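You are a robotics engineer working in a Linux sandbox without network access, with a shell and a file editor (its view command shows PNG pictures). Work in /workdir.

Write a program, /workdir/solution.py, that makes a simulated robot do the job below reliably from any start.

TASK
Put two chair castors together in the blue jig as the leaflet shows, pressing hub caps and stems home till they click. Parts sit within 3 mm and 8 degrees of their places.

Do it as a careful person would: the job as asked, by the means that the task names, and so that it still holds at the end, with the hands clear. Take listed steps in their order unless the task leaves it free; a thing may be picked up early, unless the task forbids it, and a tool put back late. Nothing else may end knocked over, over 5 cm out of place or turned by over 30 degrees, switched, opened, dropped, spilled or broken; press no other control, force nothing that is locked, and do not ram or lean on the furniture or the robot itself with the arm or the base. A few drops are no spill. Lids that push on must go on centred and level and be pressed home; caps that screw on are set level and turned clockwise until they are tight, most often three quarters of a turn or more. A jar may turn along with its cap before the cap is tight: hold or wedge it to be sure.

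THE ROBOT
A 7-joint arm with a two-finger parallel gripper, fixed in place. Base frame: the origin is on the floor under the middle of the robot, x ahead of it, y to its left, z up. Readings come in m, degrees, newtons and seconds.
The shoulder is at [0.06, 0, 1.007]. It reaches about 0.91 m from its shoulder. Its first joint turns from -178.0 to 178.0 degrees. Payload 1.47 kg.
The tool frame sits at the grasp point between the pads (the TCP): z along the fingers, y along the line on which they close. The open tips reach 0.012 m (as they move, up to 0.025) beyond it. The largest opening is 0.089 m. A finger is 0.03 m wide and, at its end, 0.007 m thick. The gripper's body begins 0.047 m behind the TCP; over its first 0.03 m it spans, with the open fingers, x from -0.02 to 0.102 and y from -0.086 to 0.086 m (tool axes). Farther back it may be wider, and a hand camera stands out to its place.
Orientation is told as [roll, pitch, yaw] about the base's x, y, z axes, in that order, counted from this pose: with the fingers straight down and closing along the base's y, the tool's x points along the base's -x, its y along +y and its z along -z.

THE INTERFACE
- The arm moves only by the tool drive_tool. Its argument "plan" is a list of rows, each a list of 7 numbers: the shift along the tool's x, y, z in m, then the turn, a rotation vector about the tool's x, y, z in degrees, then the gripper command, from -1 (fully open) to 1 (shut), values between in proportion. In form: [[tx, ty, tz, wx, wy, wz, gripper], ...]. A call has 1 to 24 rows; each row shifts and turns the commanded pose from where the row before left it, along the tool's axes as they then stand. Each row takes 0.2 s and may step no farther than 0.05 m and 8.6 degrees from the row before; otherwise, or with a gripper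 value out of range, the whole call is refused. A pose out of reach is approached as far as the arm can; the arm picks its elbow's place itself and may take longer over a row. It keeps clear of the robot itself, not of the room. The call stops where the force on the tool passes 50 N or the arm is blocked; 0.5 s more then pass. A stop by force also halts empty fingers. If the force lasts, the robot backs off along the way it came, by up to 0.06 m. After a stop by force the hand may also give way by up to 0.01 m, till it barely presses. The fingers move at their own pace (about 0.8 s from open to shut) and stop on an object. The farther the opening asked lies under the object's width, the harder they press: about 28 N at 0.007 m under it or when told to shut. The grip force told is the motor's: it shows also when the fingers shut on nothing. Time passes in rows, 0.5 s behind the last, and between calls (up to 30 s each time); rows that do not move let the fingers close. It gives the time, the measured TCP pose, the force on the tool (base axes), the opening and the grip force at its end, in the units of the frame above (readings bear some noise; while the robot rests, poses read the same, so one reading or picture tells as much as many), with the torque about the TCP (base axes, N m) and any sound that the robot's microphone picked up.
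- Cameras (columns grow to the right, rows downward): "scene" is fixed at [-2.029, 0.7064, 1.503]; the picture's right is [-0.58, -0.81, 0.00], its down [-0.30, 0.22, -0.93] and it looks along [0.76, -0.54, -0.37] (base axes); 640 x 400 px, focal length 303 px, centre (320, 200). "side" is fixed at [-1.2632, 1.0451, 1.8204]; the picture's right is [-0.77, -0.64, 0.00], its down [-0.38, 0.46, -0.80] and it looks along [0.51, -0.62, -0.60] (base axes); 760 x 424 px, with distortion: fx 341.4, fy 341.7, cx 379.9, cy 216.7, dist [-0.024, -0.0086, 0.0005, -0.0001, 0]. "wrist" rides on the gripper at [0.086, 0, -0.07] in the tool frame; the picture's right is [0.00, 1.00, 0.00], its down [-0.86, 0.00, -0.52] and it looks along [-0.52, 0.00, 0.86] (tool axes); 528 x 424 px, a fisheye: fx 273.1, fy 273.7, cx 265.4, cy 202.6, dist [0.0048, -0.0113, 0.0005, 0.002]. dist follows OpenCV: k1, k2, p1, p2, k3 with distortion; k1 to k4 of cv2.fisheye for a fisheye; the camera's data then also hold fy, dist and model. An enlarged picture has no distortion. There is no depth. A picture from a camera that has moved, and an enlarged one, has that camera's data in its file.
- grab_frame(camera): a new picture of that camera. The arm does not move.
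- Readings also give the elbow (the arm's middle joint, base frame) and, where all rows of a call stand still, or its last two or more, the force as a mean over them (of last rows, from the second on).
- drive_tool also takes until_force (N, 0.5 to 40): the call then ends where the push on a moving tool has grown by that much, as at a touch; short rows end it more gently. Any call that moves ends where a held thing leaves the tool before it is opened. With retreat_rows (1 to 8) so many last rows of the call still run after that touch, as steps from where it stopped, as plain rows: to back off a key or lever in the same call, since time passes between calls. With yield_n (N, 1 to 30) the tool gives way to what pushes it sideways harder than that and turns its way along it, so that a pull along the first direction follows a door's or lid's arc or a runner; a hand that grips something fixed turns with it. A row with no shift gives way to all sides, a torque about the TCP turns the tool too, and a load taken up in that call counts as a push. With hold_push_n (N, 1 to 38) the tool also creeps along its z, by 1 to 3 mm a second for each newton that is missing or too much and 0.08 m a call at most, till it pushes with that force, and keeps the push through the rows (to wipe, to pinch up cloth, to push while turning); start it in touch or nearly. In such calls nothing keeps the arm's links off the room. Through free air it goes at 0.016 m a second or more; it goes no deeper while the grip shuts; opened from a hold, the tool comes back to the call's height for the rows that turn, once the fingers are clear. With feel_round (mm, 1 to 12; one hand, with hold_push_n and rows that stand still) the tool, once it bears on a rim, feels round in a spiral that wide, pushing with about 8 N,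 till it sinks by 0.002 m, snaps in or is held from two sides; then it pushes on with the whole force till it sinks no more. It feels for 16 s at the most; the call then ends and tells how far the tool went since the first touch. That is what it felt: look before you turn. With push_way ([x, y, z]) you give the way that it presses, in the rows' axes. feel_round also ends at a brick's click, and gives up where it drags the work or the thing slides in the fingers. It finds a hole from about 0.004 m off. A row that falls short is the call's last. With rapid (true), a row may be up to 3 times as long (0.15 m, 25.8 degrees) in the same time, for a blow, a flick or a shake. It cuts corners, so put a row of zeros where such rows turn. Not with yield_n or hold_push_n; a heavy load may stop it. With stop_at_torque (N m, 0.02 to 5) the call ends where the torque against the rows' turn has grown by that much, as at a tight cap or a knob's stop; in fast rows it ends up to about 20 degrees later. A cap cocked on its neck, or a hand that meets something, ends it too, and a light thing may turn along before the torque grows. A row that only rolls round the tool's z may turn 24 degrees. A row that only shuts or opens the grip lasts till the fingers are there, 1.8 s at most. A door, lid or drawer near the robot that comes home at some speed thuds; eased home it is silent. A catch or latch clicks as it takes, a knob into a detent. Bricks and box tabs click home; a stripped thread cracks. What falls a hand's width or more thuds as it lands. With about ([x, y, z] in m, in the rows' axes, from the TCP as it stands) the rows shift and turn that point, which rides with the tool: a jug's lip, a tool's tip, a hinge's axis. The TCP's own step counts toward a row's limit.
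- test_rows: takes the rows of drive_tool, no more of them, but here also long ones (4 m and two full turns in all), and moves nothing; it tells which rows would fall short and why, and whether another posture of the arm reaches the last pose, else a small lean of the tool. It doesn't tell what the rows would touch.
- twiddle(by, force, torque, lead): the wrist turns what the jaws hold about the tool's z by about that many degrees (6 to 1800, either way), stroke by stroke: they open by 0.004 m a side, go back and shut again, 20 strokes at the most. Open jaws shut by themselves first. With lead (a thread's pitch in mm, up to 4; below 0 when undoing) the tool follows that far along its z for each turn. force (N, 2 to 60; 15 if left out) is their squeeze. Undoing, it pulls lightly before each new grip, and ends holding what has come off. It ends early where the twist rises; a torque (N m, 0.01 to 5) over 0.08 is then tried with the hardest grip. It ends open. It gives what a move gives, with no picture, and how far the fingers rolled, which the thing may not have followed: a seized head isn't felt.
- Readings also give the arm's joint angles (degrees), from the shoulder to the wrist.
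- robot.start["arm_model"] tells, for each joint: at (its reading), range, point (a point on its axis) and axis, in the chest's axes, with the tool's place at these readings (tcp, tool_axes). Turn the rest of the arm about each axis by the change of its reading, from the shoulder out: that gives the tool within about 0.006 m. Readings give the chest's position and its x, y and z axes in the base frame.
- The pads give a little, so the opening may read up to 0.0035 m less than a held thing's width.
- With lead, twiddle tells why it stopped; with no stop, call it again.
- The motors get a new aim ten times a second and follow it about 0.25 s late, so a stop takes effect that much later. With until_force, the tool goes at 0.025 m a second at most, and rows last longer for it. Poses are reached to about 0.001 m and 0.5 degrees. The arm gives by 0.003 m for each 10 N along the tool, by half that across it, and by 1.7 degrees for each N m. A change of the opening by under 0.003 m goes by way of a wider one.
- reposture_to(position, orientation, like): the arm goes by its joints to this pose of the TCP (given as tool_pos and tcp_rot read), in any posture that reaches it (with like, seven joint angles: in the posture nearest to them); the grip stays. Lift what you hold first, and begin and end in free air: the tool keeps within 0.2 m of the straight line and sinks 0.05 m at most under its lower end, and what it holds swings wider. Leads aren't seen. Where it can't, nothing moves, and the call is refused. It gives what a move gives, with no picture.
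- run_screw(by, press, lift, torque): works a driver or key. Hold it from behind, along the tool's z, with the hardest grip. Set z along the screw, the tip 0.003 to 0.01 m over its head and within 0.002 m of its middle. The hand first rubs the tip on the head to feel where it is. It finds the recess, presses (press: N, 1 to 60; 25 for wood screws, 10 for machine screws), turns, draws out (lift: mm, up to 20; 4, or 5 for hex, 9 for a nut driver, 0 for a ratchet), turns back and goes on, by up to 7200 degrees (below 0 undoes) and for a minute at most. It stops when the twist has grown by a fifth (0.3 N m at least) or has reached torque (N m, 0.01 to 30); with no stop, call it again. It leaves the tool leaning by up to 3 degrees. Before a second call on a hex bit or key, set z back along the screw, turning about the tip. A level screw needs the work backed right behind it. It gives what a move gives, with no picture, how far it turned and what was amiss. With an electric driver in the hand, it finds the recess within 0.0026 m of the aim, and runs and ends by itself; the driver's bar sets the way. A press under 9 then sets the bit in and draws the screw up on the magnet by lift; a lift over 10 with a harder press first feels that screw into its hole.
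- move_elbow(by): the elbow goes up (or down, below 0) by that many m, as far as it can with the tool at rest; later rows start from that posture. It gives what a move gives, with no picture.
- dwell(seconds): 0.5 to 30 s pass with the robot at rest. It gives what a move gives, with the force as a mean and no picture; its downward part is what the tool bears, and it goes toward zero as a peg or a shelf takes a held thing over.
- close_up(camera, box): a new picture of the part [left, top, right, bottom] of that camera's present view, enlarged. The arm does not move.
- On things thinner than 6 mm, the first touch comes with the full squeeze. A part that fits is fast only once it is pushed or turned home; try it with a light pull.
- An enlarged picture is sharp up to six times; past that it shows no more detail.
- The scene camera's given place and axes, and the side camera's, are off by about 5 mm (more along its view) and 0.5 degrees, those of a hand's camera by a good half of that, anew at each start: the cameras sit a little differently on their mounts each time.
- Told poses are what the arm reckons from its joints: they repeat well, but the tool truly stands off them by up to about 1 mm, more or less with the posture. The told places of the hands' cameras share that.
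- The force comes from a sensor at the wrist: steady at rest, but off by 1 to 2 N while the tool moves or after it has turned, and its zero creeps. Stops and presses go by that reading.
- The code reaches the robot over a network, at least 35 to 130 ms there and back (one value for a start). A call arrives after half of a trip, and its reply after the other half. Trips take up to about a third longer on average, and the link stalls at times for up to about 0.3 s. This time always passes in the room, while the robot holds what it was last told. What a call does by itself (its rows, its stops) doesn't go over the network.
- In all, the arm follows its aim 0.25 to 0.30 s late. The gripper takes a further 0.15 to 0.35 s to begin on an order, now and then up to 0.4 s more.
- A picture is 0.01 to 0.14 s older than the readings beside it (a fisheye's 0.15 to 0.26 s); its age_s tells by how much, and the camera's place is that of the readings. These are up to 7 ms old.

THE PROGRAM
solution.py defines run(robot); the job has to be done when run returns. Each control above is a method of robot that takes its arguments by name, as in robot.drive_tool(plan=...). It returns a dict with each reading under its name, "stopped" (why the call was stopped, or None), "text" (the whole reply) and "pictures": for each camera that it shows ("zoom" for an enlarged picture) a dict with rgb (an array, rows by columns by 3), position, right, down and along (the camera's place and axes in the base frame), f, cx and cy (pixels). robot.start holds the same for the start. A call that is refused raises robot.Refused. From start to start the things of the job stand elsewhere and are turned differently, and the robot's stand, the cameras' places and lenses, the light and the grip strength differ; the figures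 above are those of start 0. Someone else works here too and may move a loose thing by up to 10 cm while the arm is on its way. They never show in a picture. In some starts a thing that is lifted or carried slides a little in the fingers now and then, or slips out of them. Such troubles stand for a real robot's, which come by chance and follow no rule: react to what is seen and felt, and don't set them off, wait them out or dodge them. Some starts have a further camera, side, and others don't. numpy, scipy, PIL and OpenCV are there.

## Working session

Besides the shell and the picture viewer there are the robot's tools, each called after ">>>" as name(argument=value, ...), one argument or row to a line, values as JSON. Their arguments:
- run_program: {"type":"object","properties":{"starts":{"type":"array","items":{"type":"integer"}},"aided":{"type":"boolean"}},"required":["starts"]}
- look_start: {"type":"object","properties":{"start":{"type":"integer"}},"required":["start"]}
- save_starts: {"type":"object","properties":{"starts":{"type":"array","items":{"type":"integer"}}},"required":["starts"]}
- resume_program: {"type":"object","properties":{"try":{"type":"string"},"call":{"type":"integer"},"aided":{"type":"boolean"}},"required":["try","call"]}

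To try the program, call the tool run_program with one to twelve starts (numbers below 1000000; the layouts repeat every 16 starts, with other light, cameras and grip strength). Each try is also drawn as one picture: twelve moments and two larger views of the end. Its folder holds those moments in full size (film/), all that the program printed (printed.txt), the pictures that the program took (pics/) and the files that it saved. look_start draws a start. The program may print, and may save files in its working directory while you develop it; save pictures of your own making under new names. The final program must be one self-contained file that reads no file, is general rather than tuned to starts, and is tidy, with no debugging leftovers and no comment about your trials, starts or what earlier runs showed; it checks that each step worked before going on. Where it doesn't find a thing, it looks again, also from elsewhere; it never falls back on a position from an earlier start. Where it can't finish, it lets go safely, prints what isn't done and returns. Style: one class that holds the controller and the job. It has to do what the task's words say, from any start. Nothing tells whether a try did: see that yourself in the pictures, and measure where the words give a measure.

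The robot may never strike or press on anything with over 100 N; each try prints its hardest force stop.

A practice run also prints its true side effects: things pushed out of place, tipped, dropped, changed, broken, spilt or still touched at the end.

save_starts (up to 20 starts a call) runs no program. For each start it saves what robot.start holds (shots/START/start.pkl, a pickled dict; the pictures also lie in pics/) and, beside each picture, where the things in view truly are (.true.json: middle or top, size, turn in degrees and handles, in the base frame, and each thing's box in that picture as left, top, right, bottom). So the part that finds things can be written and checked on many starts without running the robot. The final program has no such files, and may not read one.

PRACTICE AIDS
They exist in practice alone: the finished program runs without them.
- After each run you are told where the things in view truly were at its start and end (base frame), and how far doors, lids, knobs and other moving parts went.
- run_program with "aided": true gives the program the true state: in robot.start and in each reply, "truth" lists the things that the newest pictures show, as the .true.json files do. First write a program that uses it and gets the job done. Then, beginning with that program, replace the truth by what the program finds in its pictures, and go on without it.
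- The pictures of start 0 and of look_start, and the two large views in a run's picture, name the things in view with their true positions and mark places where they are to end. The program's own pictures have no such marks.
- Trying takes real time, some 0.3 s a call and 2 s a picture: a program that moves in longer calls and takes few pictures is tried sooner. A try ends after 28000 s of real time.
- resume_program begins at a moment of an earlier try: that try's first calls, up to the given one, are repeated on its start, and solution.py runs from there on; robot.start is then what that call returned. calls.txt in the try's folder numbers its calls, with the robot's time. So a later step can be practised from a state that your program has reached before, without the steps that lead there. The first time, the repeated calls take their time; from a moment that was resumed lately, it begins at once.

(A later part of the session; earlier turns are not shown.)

```bash
cd /workdir && sed -n 1,420p src/main.py
```

```text
"""Puts two twin-wheel chair castors together in the blue jig.

Everything is found with the wrist camera, by fitting the edges of simple solid models to
enlarged pictures. Poses are 4x4 matrices in the base frame, lengths are in metres except
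in the model tables, and angles are in degrees.
"""
from contextlib import suppress
from itertools import product
from types import SimpleNamespace

import cv2
import numpy as np
from numpy.linalg import inv, norm
from scipy.spatial import KDTree
from scipy.spatial.transform import Rotation

MM = 0.001
X, Y, Z = np.eye(3)
DOWN = np.diag([-1.0, 1.0, -1.0])  # the tool's axes at roll, pitch and yaw zero


# ---------------------------------------------------------------- frames

def turn(vector):
    return Rotation.from_rotvec(np.asarray(vector, float), degrees=True).as_matrix()


def rotation_vector(axes):
    return Rotation.from_matrix(axes).as_rotvec(degrees=True)


def frame(origin=(0, 0, 0), axes=np.eye(3)):
    pose = np.eye(4)
    pose[:3, :3], pose[:3, 3] = axes, origin
    return pose


def shift(x=0.0, y=0.0, z=0.0):
    """A plain shift, given in mm."""
    return frame(np.array([x, y, z]) * MM)


def spin(axis, angle):
    return frame(axes=turn(axis * angle))


def carry(pose, points):
    return np.asarray(points) @ pose[:3, :3].T + pose[:3, 3]


def nudged(pose, step):
    """A pose shifted (mm) and turned about its own origin (degrees), both in base axes."""
    return frame(pose[:3, 3] + step[:3] * MM, turn(step[3:]) @ pose[:3, :3])


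def unit(vectors):
    return vectors / (norm(vectors, axis=-1, keepdims=True) + 1e-12)


def angle_between(a, b):
    return np.degrees(np.arccos(np.clip(unit(a) @ unit(b), -1, 1)))


def heading(vector):
    return np.degrees(np.arctan2(vector[1], vector[0]))


def tool_frame(position, angles):
    return frame(position, Rotation.from_euler("xyz", angles, degrees=True).as_matrix() @ DOWN)


def grid(reach, step, axes=(X, Y)):
    """Offsets on a square grid that reaches so far along two axes."""
    ticks = np.arange(-np.ceil(reach / step), np.ceil(reach / step) + 1) * step
    return (ticks[:, None, None] * axes[0] + ticks[:, None] * axes[1]).reshape(-1, 3)


# ---------------------------------------------------------------- solids (sizes in mm)

def box(low, high):
    low, high = np.array(low) * MM, np.array(high) * MM
    return SimpleNamespace(pose=frame((low + high) / 2), half=np.abs(high - low) / 2, profile=None)


def lathe(profile, pose=np.eye(4), arc=None):
    """Solid of revolution about z; profile lists the (radius, z) corners of its section."""
    profile = np.array(profile, float)
    low = np.array([-profile[:, 0].max(), profile[:, 1].min()]) - 1
    size = np.array([profile[:, 0].max(), profile[:, 1].max()]) + 1 - low
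    section = np.zeros(np.ceil(size[::-1] * 20).astype(int), np.uint8)
    for mirror in (1, -1):
        corners = np.round((profile * [mirror, 1] - low) * 20).astype(np.int32)
        cv2.fillPoly(section, [corners], 1)
    field = (cv2.distanceTransform(1 - section, cv2.DIST_L2, 5)
             - cv2.distanceTransform(section, cv2.DIST_L2, 5)) * MM / 20
    return SimpleNamespace(pose=pose, profile=profile * MM, field=field, low=low * MM,
                           arc=None if arc is None else np.radians(arc))


def ring(radius, pose):
    """A bare circle, for a rim or a seam that shows in pictures."""
    return lathe([(0, 0), (radius, 0), (0, 0.01)], pose)


def placed(solids, pose):
    return [SimpleNamespace(**{**vars(s), "pose": pose @ s.pose}) for s in solids]


def distance(solids, points):
    """Distance of points from a set of solids, below zero inside them."""
    nearest = np.full(points.shape[:-1], np.inf)
    for s in solids:
        p = (points - s.pose[:3, 3]) @ s.pose[:3, :3]
        if s.profile is None:
            q = np.abs(p) - s.half
            d = norm(np.maximum(q, 0), axis=-1) + np.minimum(q.max(-1), 0)
        else:
            r = np.hypot(p[..., 0], p[..., 1])
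            cell = (np.stack([r, p[..., 2]], -1) - s.low) * 20 / MM
            index = np.clip(np.round(cell), 0, np.array(s.field.shape[::-1]) - 1)
            d = s.field[index[..., 1].astype(int), index[..., 0].astype(int)]
            d = d + norm(cell - index, axis=-1) * MM / 20
            if s.arc is not None:
                beyond = np.abs(np.arctan2(p[..., 1], p[..., 0]) - s.arc.mean()) - np.ptp(s.arc) / 2
                d = np.where(beyond > 0, np.hypot(np.maximum(d, 0), r * beyond), d)
        nearest = np.minimum(nearest, d)
    return nearest


def edges_of(solid, eye, spacing):
    """Points and tangents on a solid's creases and on its outline as seen from eye."""
    lines, points, tangents = [], [], []
    if solid.profile is None:
        for k in range(3):
            for a, b in ((1, 1), (1, -1), (-1, 1), (-1, -1)):
                lines.append([np.roll([end, a, b], k) * solid.half for end in (-1, 1)])
    else:
        eye = carry(inv(solid.pose), eye)
        first, last = (-np.pi, np.pi) if solid.arc is None else solid.arc
        for (r, z), (r2, z2) in zip(solid.profile, np.roll(solid.profile, -1, 0)):
            if r > 0:
                n = max(8, int(r * (last - first) / spacing))
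                a = first + (np.arange(n) + 0.5) / n * (last - first)
                points.append(np.column_stack([r * np.cos(a), r * np.sin(a), np.full(n, z)]))
                tangents.append(np.column_stack([-np.sin(a), np.cos(a), np.zeros(n)]))
            if min(r, r2) > 0 and abs(z2 - z) > 2 * spacing:
                angles = [] if solid.arc is None else list(solid.arc)
                ratio = (r + (eye[2] - z) * (r2 - r) / (z2 - z)) / (np.hypot(*eye[:2]) + 1e-9)
                if abs(ratio) < 1 and z2 > z:
                    both = np.arctan2(eye[1], eye[0]) + np.array([-1, 1]) * np.arccos(ratio)
                    angles += [a for a in (both + np.pi) % (2 * np.pi) - np.pi if first <= a <= last]
                lines += [[np.array([q * np.cos(a), q * np.sin(a), h]) for q, h in ((r, z), (r2, z2))]
                          for a in angles]
    for a, b in lines:
        n = int(norm(b - a) / spacing)
        points.append(a + (b - a) * ((np.arange(n) + 0.5) / max(n, 1))[:, None])
        tangents.append(np.tile(unit(b - a), (n, 1)))
    return carry(solid.pose, np.vstack(points)), np.vstack(tangents) @ solid.pose[:3, :3].T


def visible_edges(solids, eye, spacing, screens=()):
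    """The edge points of solids that neither they nor the screens hide from eye."""
    points, tangents = (np.vstack(a) for a in zip(*(edges_of(s, eye, spacing) for s in solids)))
    for blockers, steps, depth in ((solids, np.r_[0, np.geomspace(0.4, 70, 40)], -0.12),
                                   (screens, np.arange(1, 90, 2), 0)):
        rays = points[:, None] + unit(eye - points)[:, None] * steps[:, None] * MM
        seen = distance(blockers, rays).min(1, initial=np.inf) > depth * MM
        points, tangents = points[seen], tangents[seen]
    return points, tangents


# ---------------------------------------------------------------- pictures

def make_view(picture, pose):
    """A picture with its lens and its camera's pose (x right, y down, z along the view)."""
    return SimpleNamespace(
        rgb=picture.get("rgb"), pose=pose, maps={}, mask=1.0,
        focal=np.array([picture["f"], picture.get("fy", picture["f"])]),
        centre=np.array([picture["cx"], picture["cy"]]) - 0.5,
        fisheye=picture["dist"] if picture.get("model") == "fisheye" else None)


def project(view, points):
    p = (np.asarray(points) - view.pose[:3, 3]) @ view.pose[:3, :3]
    if view.fisheye is None:
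        return p[..., :2] / np.maximum(p[..., 2:], 1e-3) * view.focal + view.centre
    r = np.hypot(p[..., 0], p[..., 1]) + 1e-12
    angle = np.arctan2(r, p[..., 2])
    bent = angle * np.polyval([*view.fisheye[::-1], 1], angle ** 2)
    return p[..., :2] * (bent / r)[..., None] * view.focal + view.centre


def in_picture(view, pixels, margin=0):
    return ((pixels > margin) & (pixels < np.array(view.rgb.shape[1::-1]) - 1 - margin)).all(-1)


def pixel_size(view, point):
    return (point - view.pose[:3, 3]) @ view.pose[:3, 2] / view.focal[0]


def sample(image, pixels):
    """Interpolated values of an image at any array of pixels, zero outside it."""
    flat = pixels.reshape(-1, 2)
    padded = np.zeros((len(flat) // 1024 + 1, 1024, 2), np.float32)
    padded.reshape(-1, 2)[:len(flat)] = flat
    values = cv2.remap(image, padded, None, cv2.INTER_LINEAR)
    return values.reshape(-1, *image.shape[2:])[:len(flat)].reshape(pixels.shape[:-1] + image.shape[2:])


def log_colour(view, blur):
    """Brightness, redness and blueness of each pixel, on a log scale."""
    image = np.log(cv2.GaussianBlur(view.rgb.astype(np.float32), (0, 0), blur) + 12)
    grey = image.mean(-1, keepdims=True)
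    return np.dstack([grey, (image - grey)[..., ::2]])


def edge_maps(view, blur):
    """Colour gradients, their noise level, and edge directions as doubled angles."""
    if blur not in view.maps:
        image = log_colour(view, blur)
        gx, gy = (cv2.Sobel(image, cv2.CV_32F, *d, ksize=1) / 2 for d in ((1, 0), (0, 1)))
        noise = max(np.median(np.sqrt((gx * gx + gy * gy).sum(-1))), 0.002 / blur)
        gx, gy = gx * view.mask, gy * view.mask
        xx, yy, xy = (gx * gx).sum(-1), (gy * gy).sum(-1), (gx * gy).sum(-1)
        ways = np.dstack([xx - yy, 2 * xy]) / (xx + yy + (3 * noise) ** 2)[..., None]
        view.maps[blur] = SimpleNamespace(gx=gx, gy=gy, noise=noise, ways=ways.astype(np.float32))
    return view.maps[blur]


def normals_at(view, points, tangents):
    pixels = project(view, points)
    along = unit(project(view, points + tangents * 0.1 * MM) - pixels)
    return pixels, np.stack([-along[..., 1], along[..., 0]], -1)


def edge_score(view, points, tangents, shifts, blur):
    """For each shift of the model edges, how well the picture's edges lie along them (-1 to 1)."""
    middle = points + shifts.mean(0)
    dx, dy = (project(view, middle + tangents * 0.1 * MM) - project(view, middle)).T
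    lengths = np.hypot(dx, dy) + 1e-9
    doubled = np.float32([dy ** 2 - dx ** 2, -2 * dx * dy] / lengths / (lengths.sum() + 1e-9)).T
    x, y, z = (np.add.outer(np.float32(shifts @ axis), np.float32((points - view.pose[:3, 3]) @ axis))
               for axis in view.pose[:3, :3].T * np.r_[view.focal, 1][:, None])
    pixels = np.dstack([x / z + np.float32(view.centre[0]), y / z + np.float32(view.centre[1])])
    return sample(edge_maps(view, blur).ways, pixels).reshape(len(shifts), -1) @ doubled.ravel()


def nearest_edges(view, points, tangents, reach):
    """Across each model edge point, the picture's edge: its pixel, normal and weight."""
    maps = edge_maps(view, 1.0)
    pixels, normals = normals_at(view, points, tangents)
    steps = np.arange(-reach - 0.5, reach + 0.6, 0.5)
    strip = pixels[:, None] + normals[:, None] * steps[:, None]
    slope = 0
    for aside in (-1.5, 0, 1.5):
        at = strip + (normals[:, ::-1] * [aside, -aside])[:, None]
        slope = slope + sample(maps.gx, at) * normals[:, None, :1] + sample(maps.gy, at) * normals[:, None, 1:]
    strength = norm(slope, axis=-1) / 3 / maps.noise
    left, mid, right = strength[:, :-2], strength[:, 1:-1], strength[:, 2:]
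    merit = np.sqrt(mid) * np.exp(-(steps[1:-1] / reach) ** 2) * ((mid > left) & (mid >= right))
    best = np.arange(len(points)), merit.argmax(1)
    left, mid, right = left[best], mid[best], right[best]
    offset = steps[1:-1][best[1]] + np.clip((left - right) / (left - 2 * mid + right - 1e-9), -1, 1) / 4
    weight = np.clip((mid - 1.5) / 3, 0, 1) * (merit[best] > 0) * in_picture(view, pixels, reach + 3)
    return pixels + normals * offset[:, None], normals, weight


def model_edges(view, solids, pose, screens=(), spacing=None):
    """A model's edges that show in a view, in the model's own frame."""
    back = inv(pose)
    spacing = spacing or max(0.6 * MM, 4 * pixel_size(view, pose[:3, 3]))
    points, tangents = visible_edges(solids, carry(back, view.pose[:3, 3]), spacing, placed(screens, back))
    shown = in_picture(view, project(view, carry(pose, points)))
    return points[shown], tangents[shown]


def search(view, solids, poses, reach, screens=(), axes=(X, Y)):
    """The best match of a model, at one of several poses shifted up to reach along two axes."""
    size = pixel_size(view, poses[0][:3, 3])
    step = max(size * 1.5, reach / 20)
    blur = round(max(1.0, 0.7 * step / size), 1)
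    shifts, best = grid(reach, step, axes), (-np.inf, None)
    for pose in poses:
        points, tangents = model_edges(view, solids, pose, screens, max(1.5 * MM, 5 * size))
        scores = edge_score(view, carry(pose, points), tangents @ pose[:3, :3].T, shifts, blur)
        if scores.max() > best[0]:
            best = (scores.max(), frame(shifts[scores.argmax()]) @ pose)
    return best[1]


def fit_edges(terms, slack, reaches=(6, 4, 2.5, 2), step=None):
    """Fits models to pictures. A term is (view, solids, screens, place), where place turns the
    unknowns into the model's pose; slack tells how far each unknown may be from zero.

    Returns the unknowns and, for each term, the share of its edges that the picture bears out."""
    slack = np.maximum(np.array(slack, float), 1e-3)
    step = np.zeros(len(slack)) if step is None else step
    edges = [model_edges(view, solids, place(step), screens) for view, solids, screens, place in terms]

    def misses(step):
        return [((project(view, carry(place(step), points)) - pixels) * normals).sum(1)
                for (view, _, _, place), (points, _), (pixels, normals, _) in zip(terms, edges, found)]

    for reach in reaches:
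        found = [nearest_edges(view, carry(place(step), points), tangents @ place(step)[:3, :3].T, reach)
                 for (view, _, _, place), (points, tangents) in zip(terms, edges)]
        weight = np.concatenate([f[2] for f in found])
        miss = np.concatenate(misses(step))
        slopes = np.column_stack([(np.concatenate(misses(step + d)) - miss) / 0.01
                                  for d in np.eye(len(step)) * 0.01])
        for _ in range(5):
            w = 0.1 * weight / (1 + (miss / (0.3 * reach)) ** 2) ** 2
            change = -np.linalg.solve(slopes.T * w @ slopes + np.diag(slack ** -2),
                                      slopes.T @ (w * miss) + step / slack ** 2)
            step, miss = step + change, miss + slopes @ change
    return step, [np.sum(f[2] * (np.abs(m) < 1.2)) / max(len(m), 30) for f, m in zip(found, misses(step))]


def refine(view, solids, pose, slack, screens=(), reaches=(6, 4, 2.5, 2)):
    """A model's pose fitted to one picture, and how well it fits (0 to 1)."""
    step, (quality,) = fit_edges([(view, solids, screens, lambda s: nudged(pose, s))], slack, reaches)
    return nudged(pose, step), quality


# ---------------------------------------------------------------- the hand

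OPEN = 89  # the widest opening, in mm
HAND_PATCH = np.s_[-30:, 200:330]  # where the hand's own grey shows in a wide view


def finger_tip(gap):
    """How far the finger tips stand beyond the TCP at an opening (both in mm)."""
    return np.sqrt(55 ** 2 - (gap / 2 - 9) ** 2) - 30


def pad_face(gap, side):
    end = finger_tip(gap) - 1.45
    return [box((-14.6, side * gap / 2, end - 37.25), (14.6, side * (gap / 2 + 0.01), end))]


def fingers(gap):
    tip = finger_tip(gap)
    return [box((-half, side * gap / 2, tip - top), (half, side * (gap / 2 + thick), tip - end))
            for side in (-1, 1)
            for half, thick, end, top in ((15, 7, 0, 12), (16, 12, 12, 36), (17, 22, 36, 75))]


PALM = [box((-20, -86, -77), (102, 86, -47)), box((-50, -60, -260), (105, 60, -77))]


def outline_points(solids, spacing=2):
    return np.vstack([np.empty((0, 3))] + [edges_of(solid, X, spacing * MM)[0] for solid in solids])


PALM_POINTS = np.vstack([outline_points(PALM, 12), grid(1, 0.2) * [0.061, 0.086, 0] + [0.041, 0, -0.047]])


def corners(boxes):
    return np.vstack([carry(b.pose, np.array(list(product((-1, 1), repeat=3))) * b.half) for b in boxes])


def grip_command(gap):
    """The gripper command for an opening in mm; zero asks for the full squeeze."""
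    return float(np.clip((44.4 - gap) / 44.6, -1, 1)) if gap else 1.0


# ---------------------------------------------------------------- the jig and the parts
# The jig's origin is the middle of its top; x runs along it and y from the posts to the backstops.

JIG_HEIGHT, BOARD_HEIGHT = 16, 12
CELL = 4 * MM  # of the map of what stands round the jig
STATIONS = [shift(-70, 10), shift(50, 10)]
STATION = [box((-12, 28.5, 0), (11, 39.8, 36)), box((2, -55.5, 0), (7.5, -48, 25)),
           box((30, -55.5, 0), (35.5, -48, 25)), ring(11.9, np.eye(4))]
MARKS = [*[ring(4, shift(x, y, 1.3)) for x in (-113, 113) for y in (-51, 51)],
         *[solid for station in STATIONS for solid in placed(STATION, station)]]
JIG = [box((-121.6, -60, -JIG_HEIGHT), (121.6, 60, 0)), *MARKS]
JIG_POINTS = np.vstack([outline_points(JIG), grid(0.06, 0.003) * [2, 1, 1]])

ALONG_Y = spin(X, -90)
SOCKET = shift(19.1, 0, 5.5) @ ALONG_Y
AXLE = [lathe([(0, 0), (10.2, 0), (11, 0.8), (11, 4), (4, 4), (4, 56.6), (2.8, 57.8), (0, 57.8)])]
WHEEL = [lathe([(4.25, 0), (26, 0), (27.5, 1.5), (27.5, 16.5), (26, 18), (23, 18), (21, 16), (14, 16),
                (12, 18), (5.3, 18), (4.25, 17)])]
BODY = [lathe([(4.25, 0), (21, 0), (21, 5.8), (5.2, 5.8), (4.25, 4.8)]),
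        lathe([(29, -8), (32.1, -8), (32.1, 18.8), (29, 18.8)], arc=(-40, 40)),
        lathe([(6.8, -57.8), (10.4, -57.8), (10.4, -30), (7.7, -27.2), (0, -27.2), (0, -38),
               (5.25, -38), (5.25, -56.4)], SOCKET),
        box((8.9, -28, 0.3), (28.9, 0, 5.5))]
DISC = [lathe([(4.25, 0), (15, 0), (15, 5), (5.3, 5), (4.25, 4)])]
CAP = [lathe([(5.3, 0), (11, 0), (11, 10.4), (9.5, 12), (0, 12), (0, 10), (4.2, 10), (4.2, 1.1)])]
STEM = [lathe([(0, -28), (4, -28), (5.55, -26.4), (5.55, -22.5), (5.55, -19.9), (5.55, -2.7), (8.1, -2.7),
               (8.1, 0), (5, 0), (5, 16.7), (3.8, 17.9), (0, 17.9)], ALONG_Y)]


# ---------------------------------------------------------------- the kinds of part

def sphere(count):
    """Directions spread evenly all round."""
    z, angle = np.linspace(-1, 1, count), np.arange(count) * np.pi * (3 - np.sqrt(5))
    return np.column_stack([np.sqrt(1 - z ** 2) * np.cos(angle), np.sqrt(1 - z ** 2) * np.sin(angle), z])


UPS = KDTree(sphere(4000))


def unrest(heights):
    """For each of the UPS, how far from upright a part is with that side up, and is once it has toppled from there.

    heights tells for each how high the part's centre of mass then stands."""
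    near = UPS.query(UPS.data, 25)[1]
    rest = near[np.arange(UPS.n), heights[near].argmin(1)]
    for _ in range(6):
        rest = rest[rest]
    tilts = angle_between(UPS.data, Z)
    return tilts + tilts[rest][near].mean(1) / 2


def make_kind(name, solids, middle, probes, height, tumbles, grips, width, handles,
              tint=(0, 0, 0, 0), spread=(2, 0.18, 0.18, 1), axes=(2,), two_sided=False, shiny=False, stand=()):
```

>>> run_program(
  starts=[226,227,231,234,239],
)

```text
start 226: the program ran to its end; ended at 2143 s after 808 calls; force stops 0; side effects: none; picture: runs/028_start226/film.png
truly, at the start (base frame, m): castor axle middle [0.231, 0.708, 0.759], turned 75.0 degrees; grey castor wheel middle [0.06, 0.552, 0.739], turned -45.0 degrees; grey castor wheel middle [-0.02, 0.585, 0.739], turned -148.0 degrees; castor body middle [0.107, 0.656, 0.757], turned -18.0 degrees; brake disc middle [0.121, 0.453, 0.752], turned -42.0 degrees; castor axle middle [0.244, 0.467, 0.759], turned -60.0 degrees; grey castor wheel middle [0.343, 0.224, 0.739], turned 7.0 degrees; grey castor wheel middle [0.444, 0.302, 0.739], turned -120.0 degrees; castor body middle [0.464, 0.434, 0.757], turned -43.0 degrees; brake disc middle [0.214, 0.371, 0.752], turned -42.0 degrees; hub cap middle [0.365, 0.363, 0.736], turned -46.0 degrees; castor stem middle [0.1, 0.494, 0.758], turned -42.0 degrees; hub cap middle [0.315, 0.4, 0.736], turned 167.0 degrees; castor stem middle [0.256, 0.354, 0.758], turned -42.0 degrees; castor parts board middle [0.178, 0.424, 0.743], turned -42.0 degrees
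truly, at the end (base frame, m): castor axle middle [0.345, 0.515, 0.771], turned 75.0 degrees; grey castor wheel middle [0.06, 0.552, 0.739], turned -45.0 degrees; grey castor wheel middle [0.26, 0.6, 0.784], turned -56.0 degrees; castor body middle [0.364, 0.292, 0.738], turned -76.0 degrees; grey castor wheel middle [0.345, 0.514, 0.755], turned -74.0 degrees; grey castor wheel middle [0.261, 0.6, 0.755], turned 148.0 degrees; castor body middle [0.252, 0.583, 0.77], turned -44.0 degrees; brake disc middle [0.214, 0.371, 0.752], turned -42.0 degrees; hub cap middle [0.261, 0.6, 0.799], turned -46.0 degrees; castor stem middle [0.23, 0.542, 0.769], turned -44.0 degrees; hub cap middle [0.315, 0.4, 0.736], turned 167.0 degrees; castor stem middle [0.256, 0.354, 0.758], turned -42.0 degrees; castor parts board middle [0.178, 0.424, 0.743], turned -42.0 degrees; body rest middle [0.108, 0.661, 0.745], turned -18.0 degrees; body rest middle [0.468, 0.438, 0.745], turned -43.0 degrees; phone middle [0.023, 0.803, 0.812], turned 45.0 degrees
Not done: castor 2 still lacks body, disc, wheel, cap, stem, as the body could not be fitted.
[1, 1, 1, 1, 4, 13, 1, 0, 1, 0, 1, 0, 1, 0]

start 227: the program ran to its end; ended at 1154 s after 673 calls; force stops 0; side effects: none; picture: runs/028_start227/film.png
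truly, at the start (base frame, m): castor axle middle [0.189, 0.465, 0.759], turned -16.0 degrees; grey castor wheel middle [0.127, 0.634, 0.739], turned -50.0 degrees; grey castor wheel middle [0.066, 0.682, 0.739], turned -41.0 degrees; castor body middle [0.234, 0.766, 0.757], turned -48.0 degrees; brake disc middle [0.202, 0.53, 0.752], turned -45.0 degrees; castor axle middle [0.159, 0.691, 0.759], turned 119.0 degrees; grey castor wheel middle [0.327, 0.313, 0.739], turned -88.0 degrees; grey castor wheel middle [0.465, 0.31, 0.739], turned -154.0 degrees; castor body middle [0.534, 0.432, 0.757], turned -76.0 degrees; brake disc middle [0.289, 0.442, 0.752], turned -45.0 degrees; castor stem middle [0.182, 0.571, 0.758], turned -45.0 degrees; hub cap middle [0.39, 0.471, 0.736], turned -40.0 degrees; castor stem middle [0.331, 0.423, 0.758], turned -45.0 degrees; castor parts board middle [0.257, 0.497, 0.743], turned -45.0 degrees
truly, at the end (base frame, m): grey castor wheel middle [0.331, 0.671, 0.784], turned -53.0 degrees; grey castor wheel middle [0.416, 0.586, 0.784], turned 54.0 degrees; castor body middle [0.407, 0.569, 0.77], turned -45.0 degrees; grey castor wheel middle [0.331, 0.671, 0.755], turned -88.0 degrees; grey castor wheel middle [0.416, 0.586, 0.755], turned 117.0 degrees; castor body middle [0.322, 0.654, 0.77], turned -45.0 degrees; brake disc middle [0.416, 0.586, 0.773], turned 92.0 degrees; hub cap middle [0.416, 0.586, 0.799], turned 90.0 degrees; castor stem middle [0.386, 0.528, 0.769], turned -44.0 degrees; hub cap middle [0.331, 0.671, 0.799], turned 49.0 degrees; castor stem middle [0.3, 0.613, 0.769], turned -45.0 degrees; castor parts board middle [0.257, 0.497, 0.743], turned -45.0 degrees; body rest middle [0.539, 0.433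, 0.745], turned -76.0 degrees; body rest middle [0.238, 0.77, 0.745], turned -48.0 degrees; stylus box middle [0.523, 0.245, 0.738], turned -45.0 degrees; leaflet middle [0.509, 0.805, 0.863], turned -37.0 degrees
Both castors are put together, with caps and stems clicked home.
[1, 3, 1, 1, 1, 3, 1, 1, 1, 1, 2, 1, 1, 2]

start 231: the program ran to its end; ended at 1706 s after 687 calls; force stops 0; side effects: none; picture: runs/028_start231/film.png
truly, at the start (base frame, m): castor axle middle [0.28, 0.566, 0.759], turned -173.0 degrees; grey castor wheel middle [0.193, 0.582, 0.739], turned -65.0 degrees; grey castor wheel middle [0.085, 0.597, 0.739], turned 154.0 degrees; castor body middle [0.257, 0.667, 0.757], turned -50.0 degrees; brake disc middle [0.272, 0.459, 0.752], turned -45.0 degrees; castor axle middle [0.231, 0.431, 0.759], turned 68.0 degrees; grey castor wheel middle [0.472, 0.293, 0.739], turned 46.0 degrees; grey castor wheel middle [0.538, 0.21, 0.739], turned -86.0 degrees; castor body middle [0.639, 0.394, 0.757], turned -34.0 degrees; brake disc middle [0.36, 0.371, 0.752], turned -45.0 degrees; hub cap middle [0.34, 0.725, 0.736], turned -89.0 degrees; castor stem middle [0.253, 0.501, 0.758], turned -45.0 degrees; hub cap middle [0.405, 0.417, 0.742], turned 148.0 degrees; castor stem middle [0.402, 0.352, 0.758], turned -45.0 degrees; phone middle [0.165, 0.803, 0.812], turned 45.0 degrees; display tablet middle [0.131, 0.836, 0.811], turned 45.0 degrees
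truly, at the end (base frame, m): grey castor wheel middle [0.487, 0.515, 0.784], turned -159.0 degrees; grey castor wheel middle [0.085, 0.597, 0.739], turned 154.0 degrees; castor body middle [0.478, 0.498, 0.77], turned -45.0 degrees; castor axle middle [0.402, 0.6, 0.771], turned -22.0 degrees; grey castor wheel middle [0.487, 0.515, 0.755], turned 45.0 degrees; grey castor wheel middle [0.402, 0.6, 0.755], turned -175.0 degrees; castor body middle [0.508, 0.243, 0.738], turned -102.0 degrees; brake disc middle [0.36, 0.371, 0.752], turned -45.0 degrees; hub cap middle [0.487, 0.515, 0.799], turned -104.0 degrees; castor stem middle [0.456, 0.457, 0.769], turned -45.0 degrees; hub cap middle [0.405, 0.417, 0.742], turned 148.0 degrees; castor stem middle [0.402, 0.352, 0.758], turned -45.0 degrees; castor parts board middle [0.327, 0.426, 0.743], turned -45.0 degrees; body rest middle [0.641, 0.399, 0.745], turned -33.0 degrees; body rest middle [0.261, 0.671, 0.745], turned -50.0 degrees; stylus box middle [0.594, 0.174, 0.738], turned -45.0 degrees
Not done: castor 1 still lacks body, disc, wheel, cap, stem, as the body could not be fitted.
[1, 1, 1, 1, 13, 1, 0, 1, 0, 1, 0, 1, 0, 1]

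start 234: the program ran to its end; ended at 2452 s after 755 calls; force stops 0; side effects: none; picture: runs/028_start234/film.png
truly, at the start (base frame, m): castor axle middle [0.185, 0.696, 0.759], turned 106.0 degrees; grey castor wheel middle [0.124, 0.476, 0.739], turned -24.0 degrees; grey castor wheel middle [0.134, 0.593, 0.739], turned -18.0 degrees; castor body middle [0.28, 0.675, 0.757], turned -44.0 degrees; brake disc middle [0.237, 0.424, 0.752], turned -45.0 degrees; castor axle middle [0.334, 0.231, 0.759], turned -76.0 degrees; grey castor wheel middle [0.442, 0.29, 0.739], turned -133.0 degrees; grey castor wheel middle [0.5, 0.242, 0.739], turned 54.0 degrees; castor body middle [0.561, 0.371, 0.757], turned -56.0 degrees; brake disc middle [0.325, 0.336, 0.752], turned -45.0 degrees; hub cap middle [0.206, 0.616, 0.736], turned 55.0 degrees; castor stem middle [0.218, 0.465, 0.758], turned -45.0 degrees; hub cap middle [0.206, 0.384, 0.736], turned 57.0 degrees; castor stem middle [0.366, 0.317, 0.758], turned -45.0 degrees; stylus box middle [0.559, 0.139, 0.738], turned -45.0 degrees; battery middle [0.603, 0.08, 0.739], turned -45.0 degrees
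truly, at the end (base frame, m): castor axle middle [0.367, 0.565, 0.771], turned 108.0 degrees; grey castor wheel middle [0.366, 0.565, 0.784], turned -115.0 degrees; grey castor wheel middle [0.134, 0.593, 0.739], turned -18.0 degrees; castor body middle [0.415, 0.233, 0.74], turned 30.0 degrees; brake disc middle [0.237, 0.424, 0.752], turned -45.0 degrees; castor axle middle [0.451, 0.48, 0.771], turned -165.0 degrees; grey castor wheel middle [0.452, 0.48, 0.755], turned -133.0 degrees; grey castor wheel middle [0.367, 0.565, 0.755], turned 56.0 degrees; castor body middle [0.358, 0.548, 0.77], turned -45.0 degrees; hub cap middle [0.206, 0.616, 0.736], turned 55.0 degrees; castor stem middle [0.215, 0.464, 0.758], turned -46.0 degrees; hub cap middle [0.367, 0.565, 0.799], turned -35.0 degrees; castor stem middle [0.336, 0.507, 0.769], turned -45.0 degrees; castor parts board middle [0.292, 0.391, 0.743], turned -45.0 degrees; body rest middle [0.282, 0.68, 0.745], turned -44.0 degrees; body rest middle [0.564, 0.374, 0.745], turned -56.0 degrees
truly, parts that move: kit box right front ear turns from 90 (shut) to 0 (open) degrees: -0 at the start, -0 to -0 on the way, -0 at the end; kit box inner wall turns from 90 (shut) to 0 (open) degrees: 0 at the start, 0 to 0 on the way, 0 at the end
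Not done: castor 2 still lacks body, disc, wheel, cap, stem, as no body could be found.
[1, 1, 3, 1, 5, 2, 1, 0, 1, 0, 1, 0, 2, 0]

start 239: the program ran to its end; ended at 922 s after 514 calls; force stops 0; side effects: none; picture: runs/028_start239/film.png
truly, at the start (base frame, m): castor axle middle [0.45, 0.397, 0.759], turned -156.0 degrees; grey castor wheel middle [0.15, 0.562, 0.739], turned -54.0 degrees; grey castor wheel middle [0.104, 0.631, 0.739], turned 125.0 degrees; castor body middle [0.231, 0.717, 0.757], turned -54.0 degrees; brake disc middle [0.237, 0.494, 0.752], turned -45.0 degrees; castor axle middle [0.274, 0.389, 0.759], turned -176.0 degrees; grey castor wheel middle [0.434, 0.319, 0.739], turned -61.0 degrees; grey castor wheel middle [0.521, 0.264, 0.739], turned -17.0 degrees; castor body middle [0.541, 0.414, 0.757], turned -44.0 degrees; brake disc middle [0.325, 0.407, 0.752], turned -45.0 degrees; hub cap middle [0.291, 0.465, 0.748], turned -28.0 degrees; castor stem middle [0.218, 0.536, 0.758], turned -45.0 degrees; hub cap middle [0.268, 0.592, 0.736], turned -146.0 degrees; castor stem middle [0.366, 0.387, 0.758], turned -45.0 degrees; castor parts board middle [0.292, 0.462, 0.743], turned -45.0 degrees; phone middle [0.129, 0.838, 0.812], turned 45.0 degrees
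truly, at the end (base frame, m): castor axle middle [0.367, 0.635, 0.771], turned -157.0 degrees; grey castor wheel middle [0.366, 0.636, 0.784], turned -56.0 degrees; grey castor wheel middle [0.451, 0.551, 0.784], turned -54.0 degrees; castor body middle [0.358, 0.619, 0.77], turned -45.0 degrees; castor axle middle [0.451, 0.551, 0.771], turned -87.0 degrees; grey castor wheel middle [0.451, 0.551, 0.755], turned -61.0 degrees; grey castor wheel middle [0.367, 0.636, 0.755], turned -17.0 degrees; castor body middle [0.442, 0.534, 0.77], turned -44.0 degrees; brake disc middle [0.366, 0.635, 0.773], turned -92.0 degrees; hub cap middle [0.451, 0.551, 0.799], turned -27.0 degrees; castor stem middle [0.336, 0.577, 0.769], turned -45.0 degrees; hub cap middle [0.367, 0.635, 0.799], turned -155.0 degrees; castor stem middle [0.421, 0.492, 0.769], turned -44.0 degrees; castor parts board middle [0.292, 0.462, 0.743], turned -45.0 degrees; body rest middle [0.545, 0.419, 0.745], turned -44.0 degrees; leaflet middle [0.557, 0.736, 0.863], turned -30.0 degrees
Both castors are put together, with caps and stems clicked home.
[1, 1, 1, 1, 2, 2, 1, 1, 1, 1, 1, 1, 1, 1]
```

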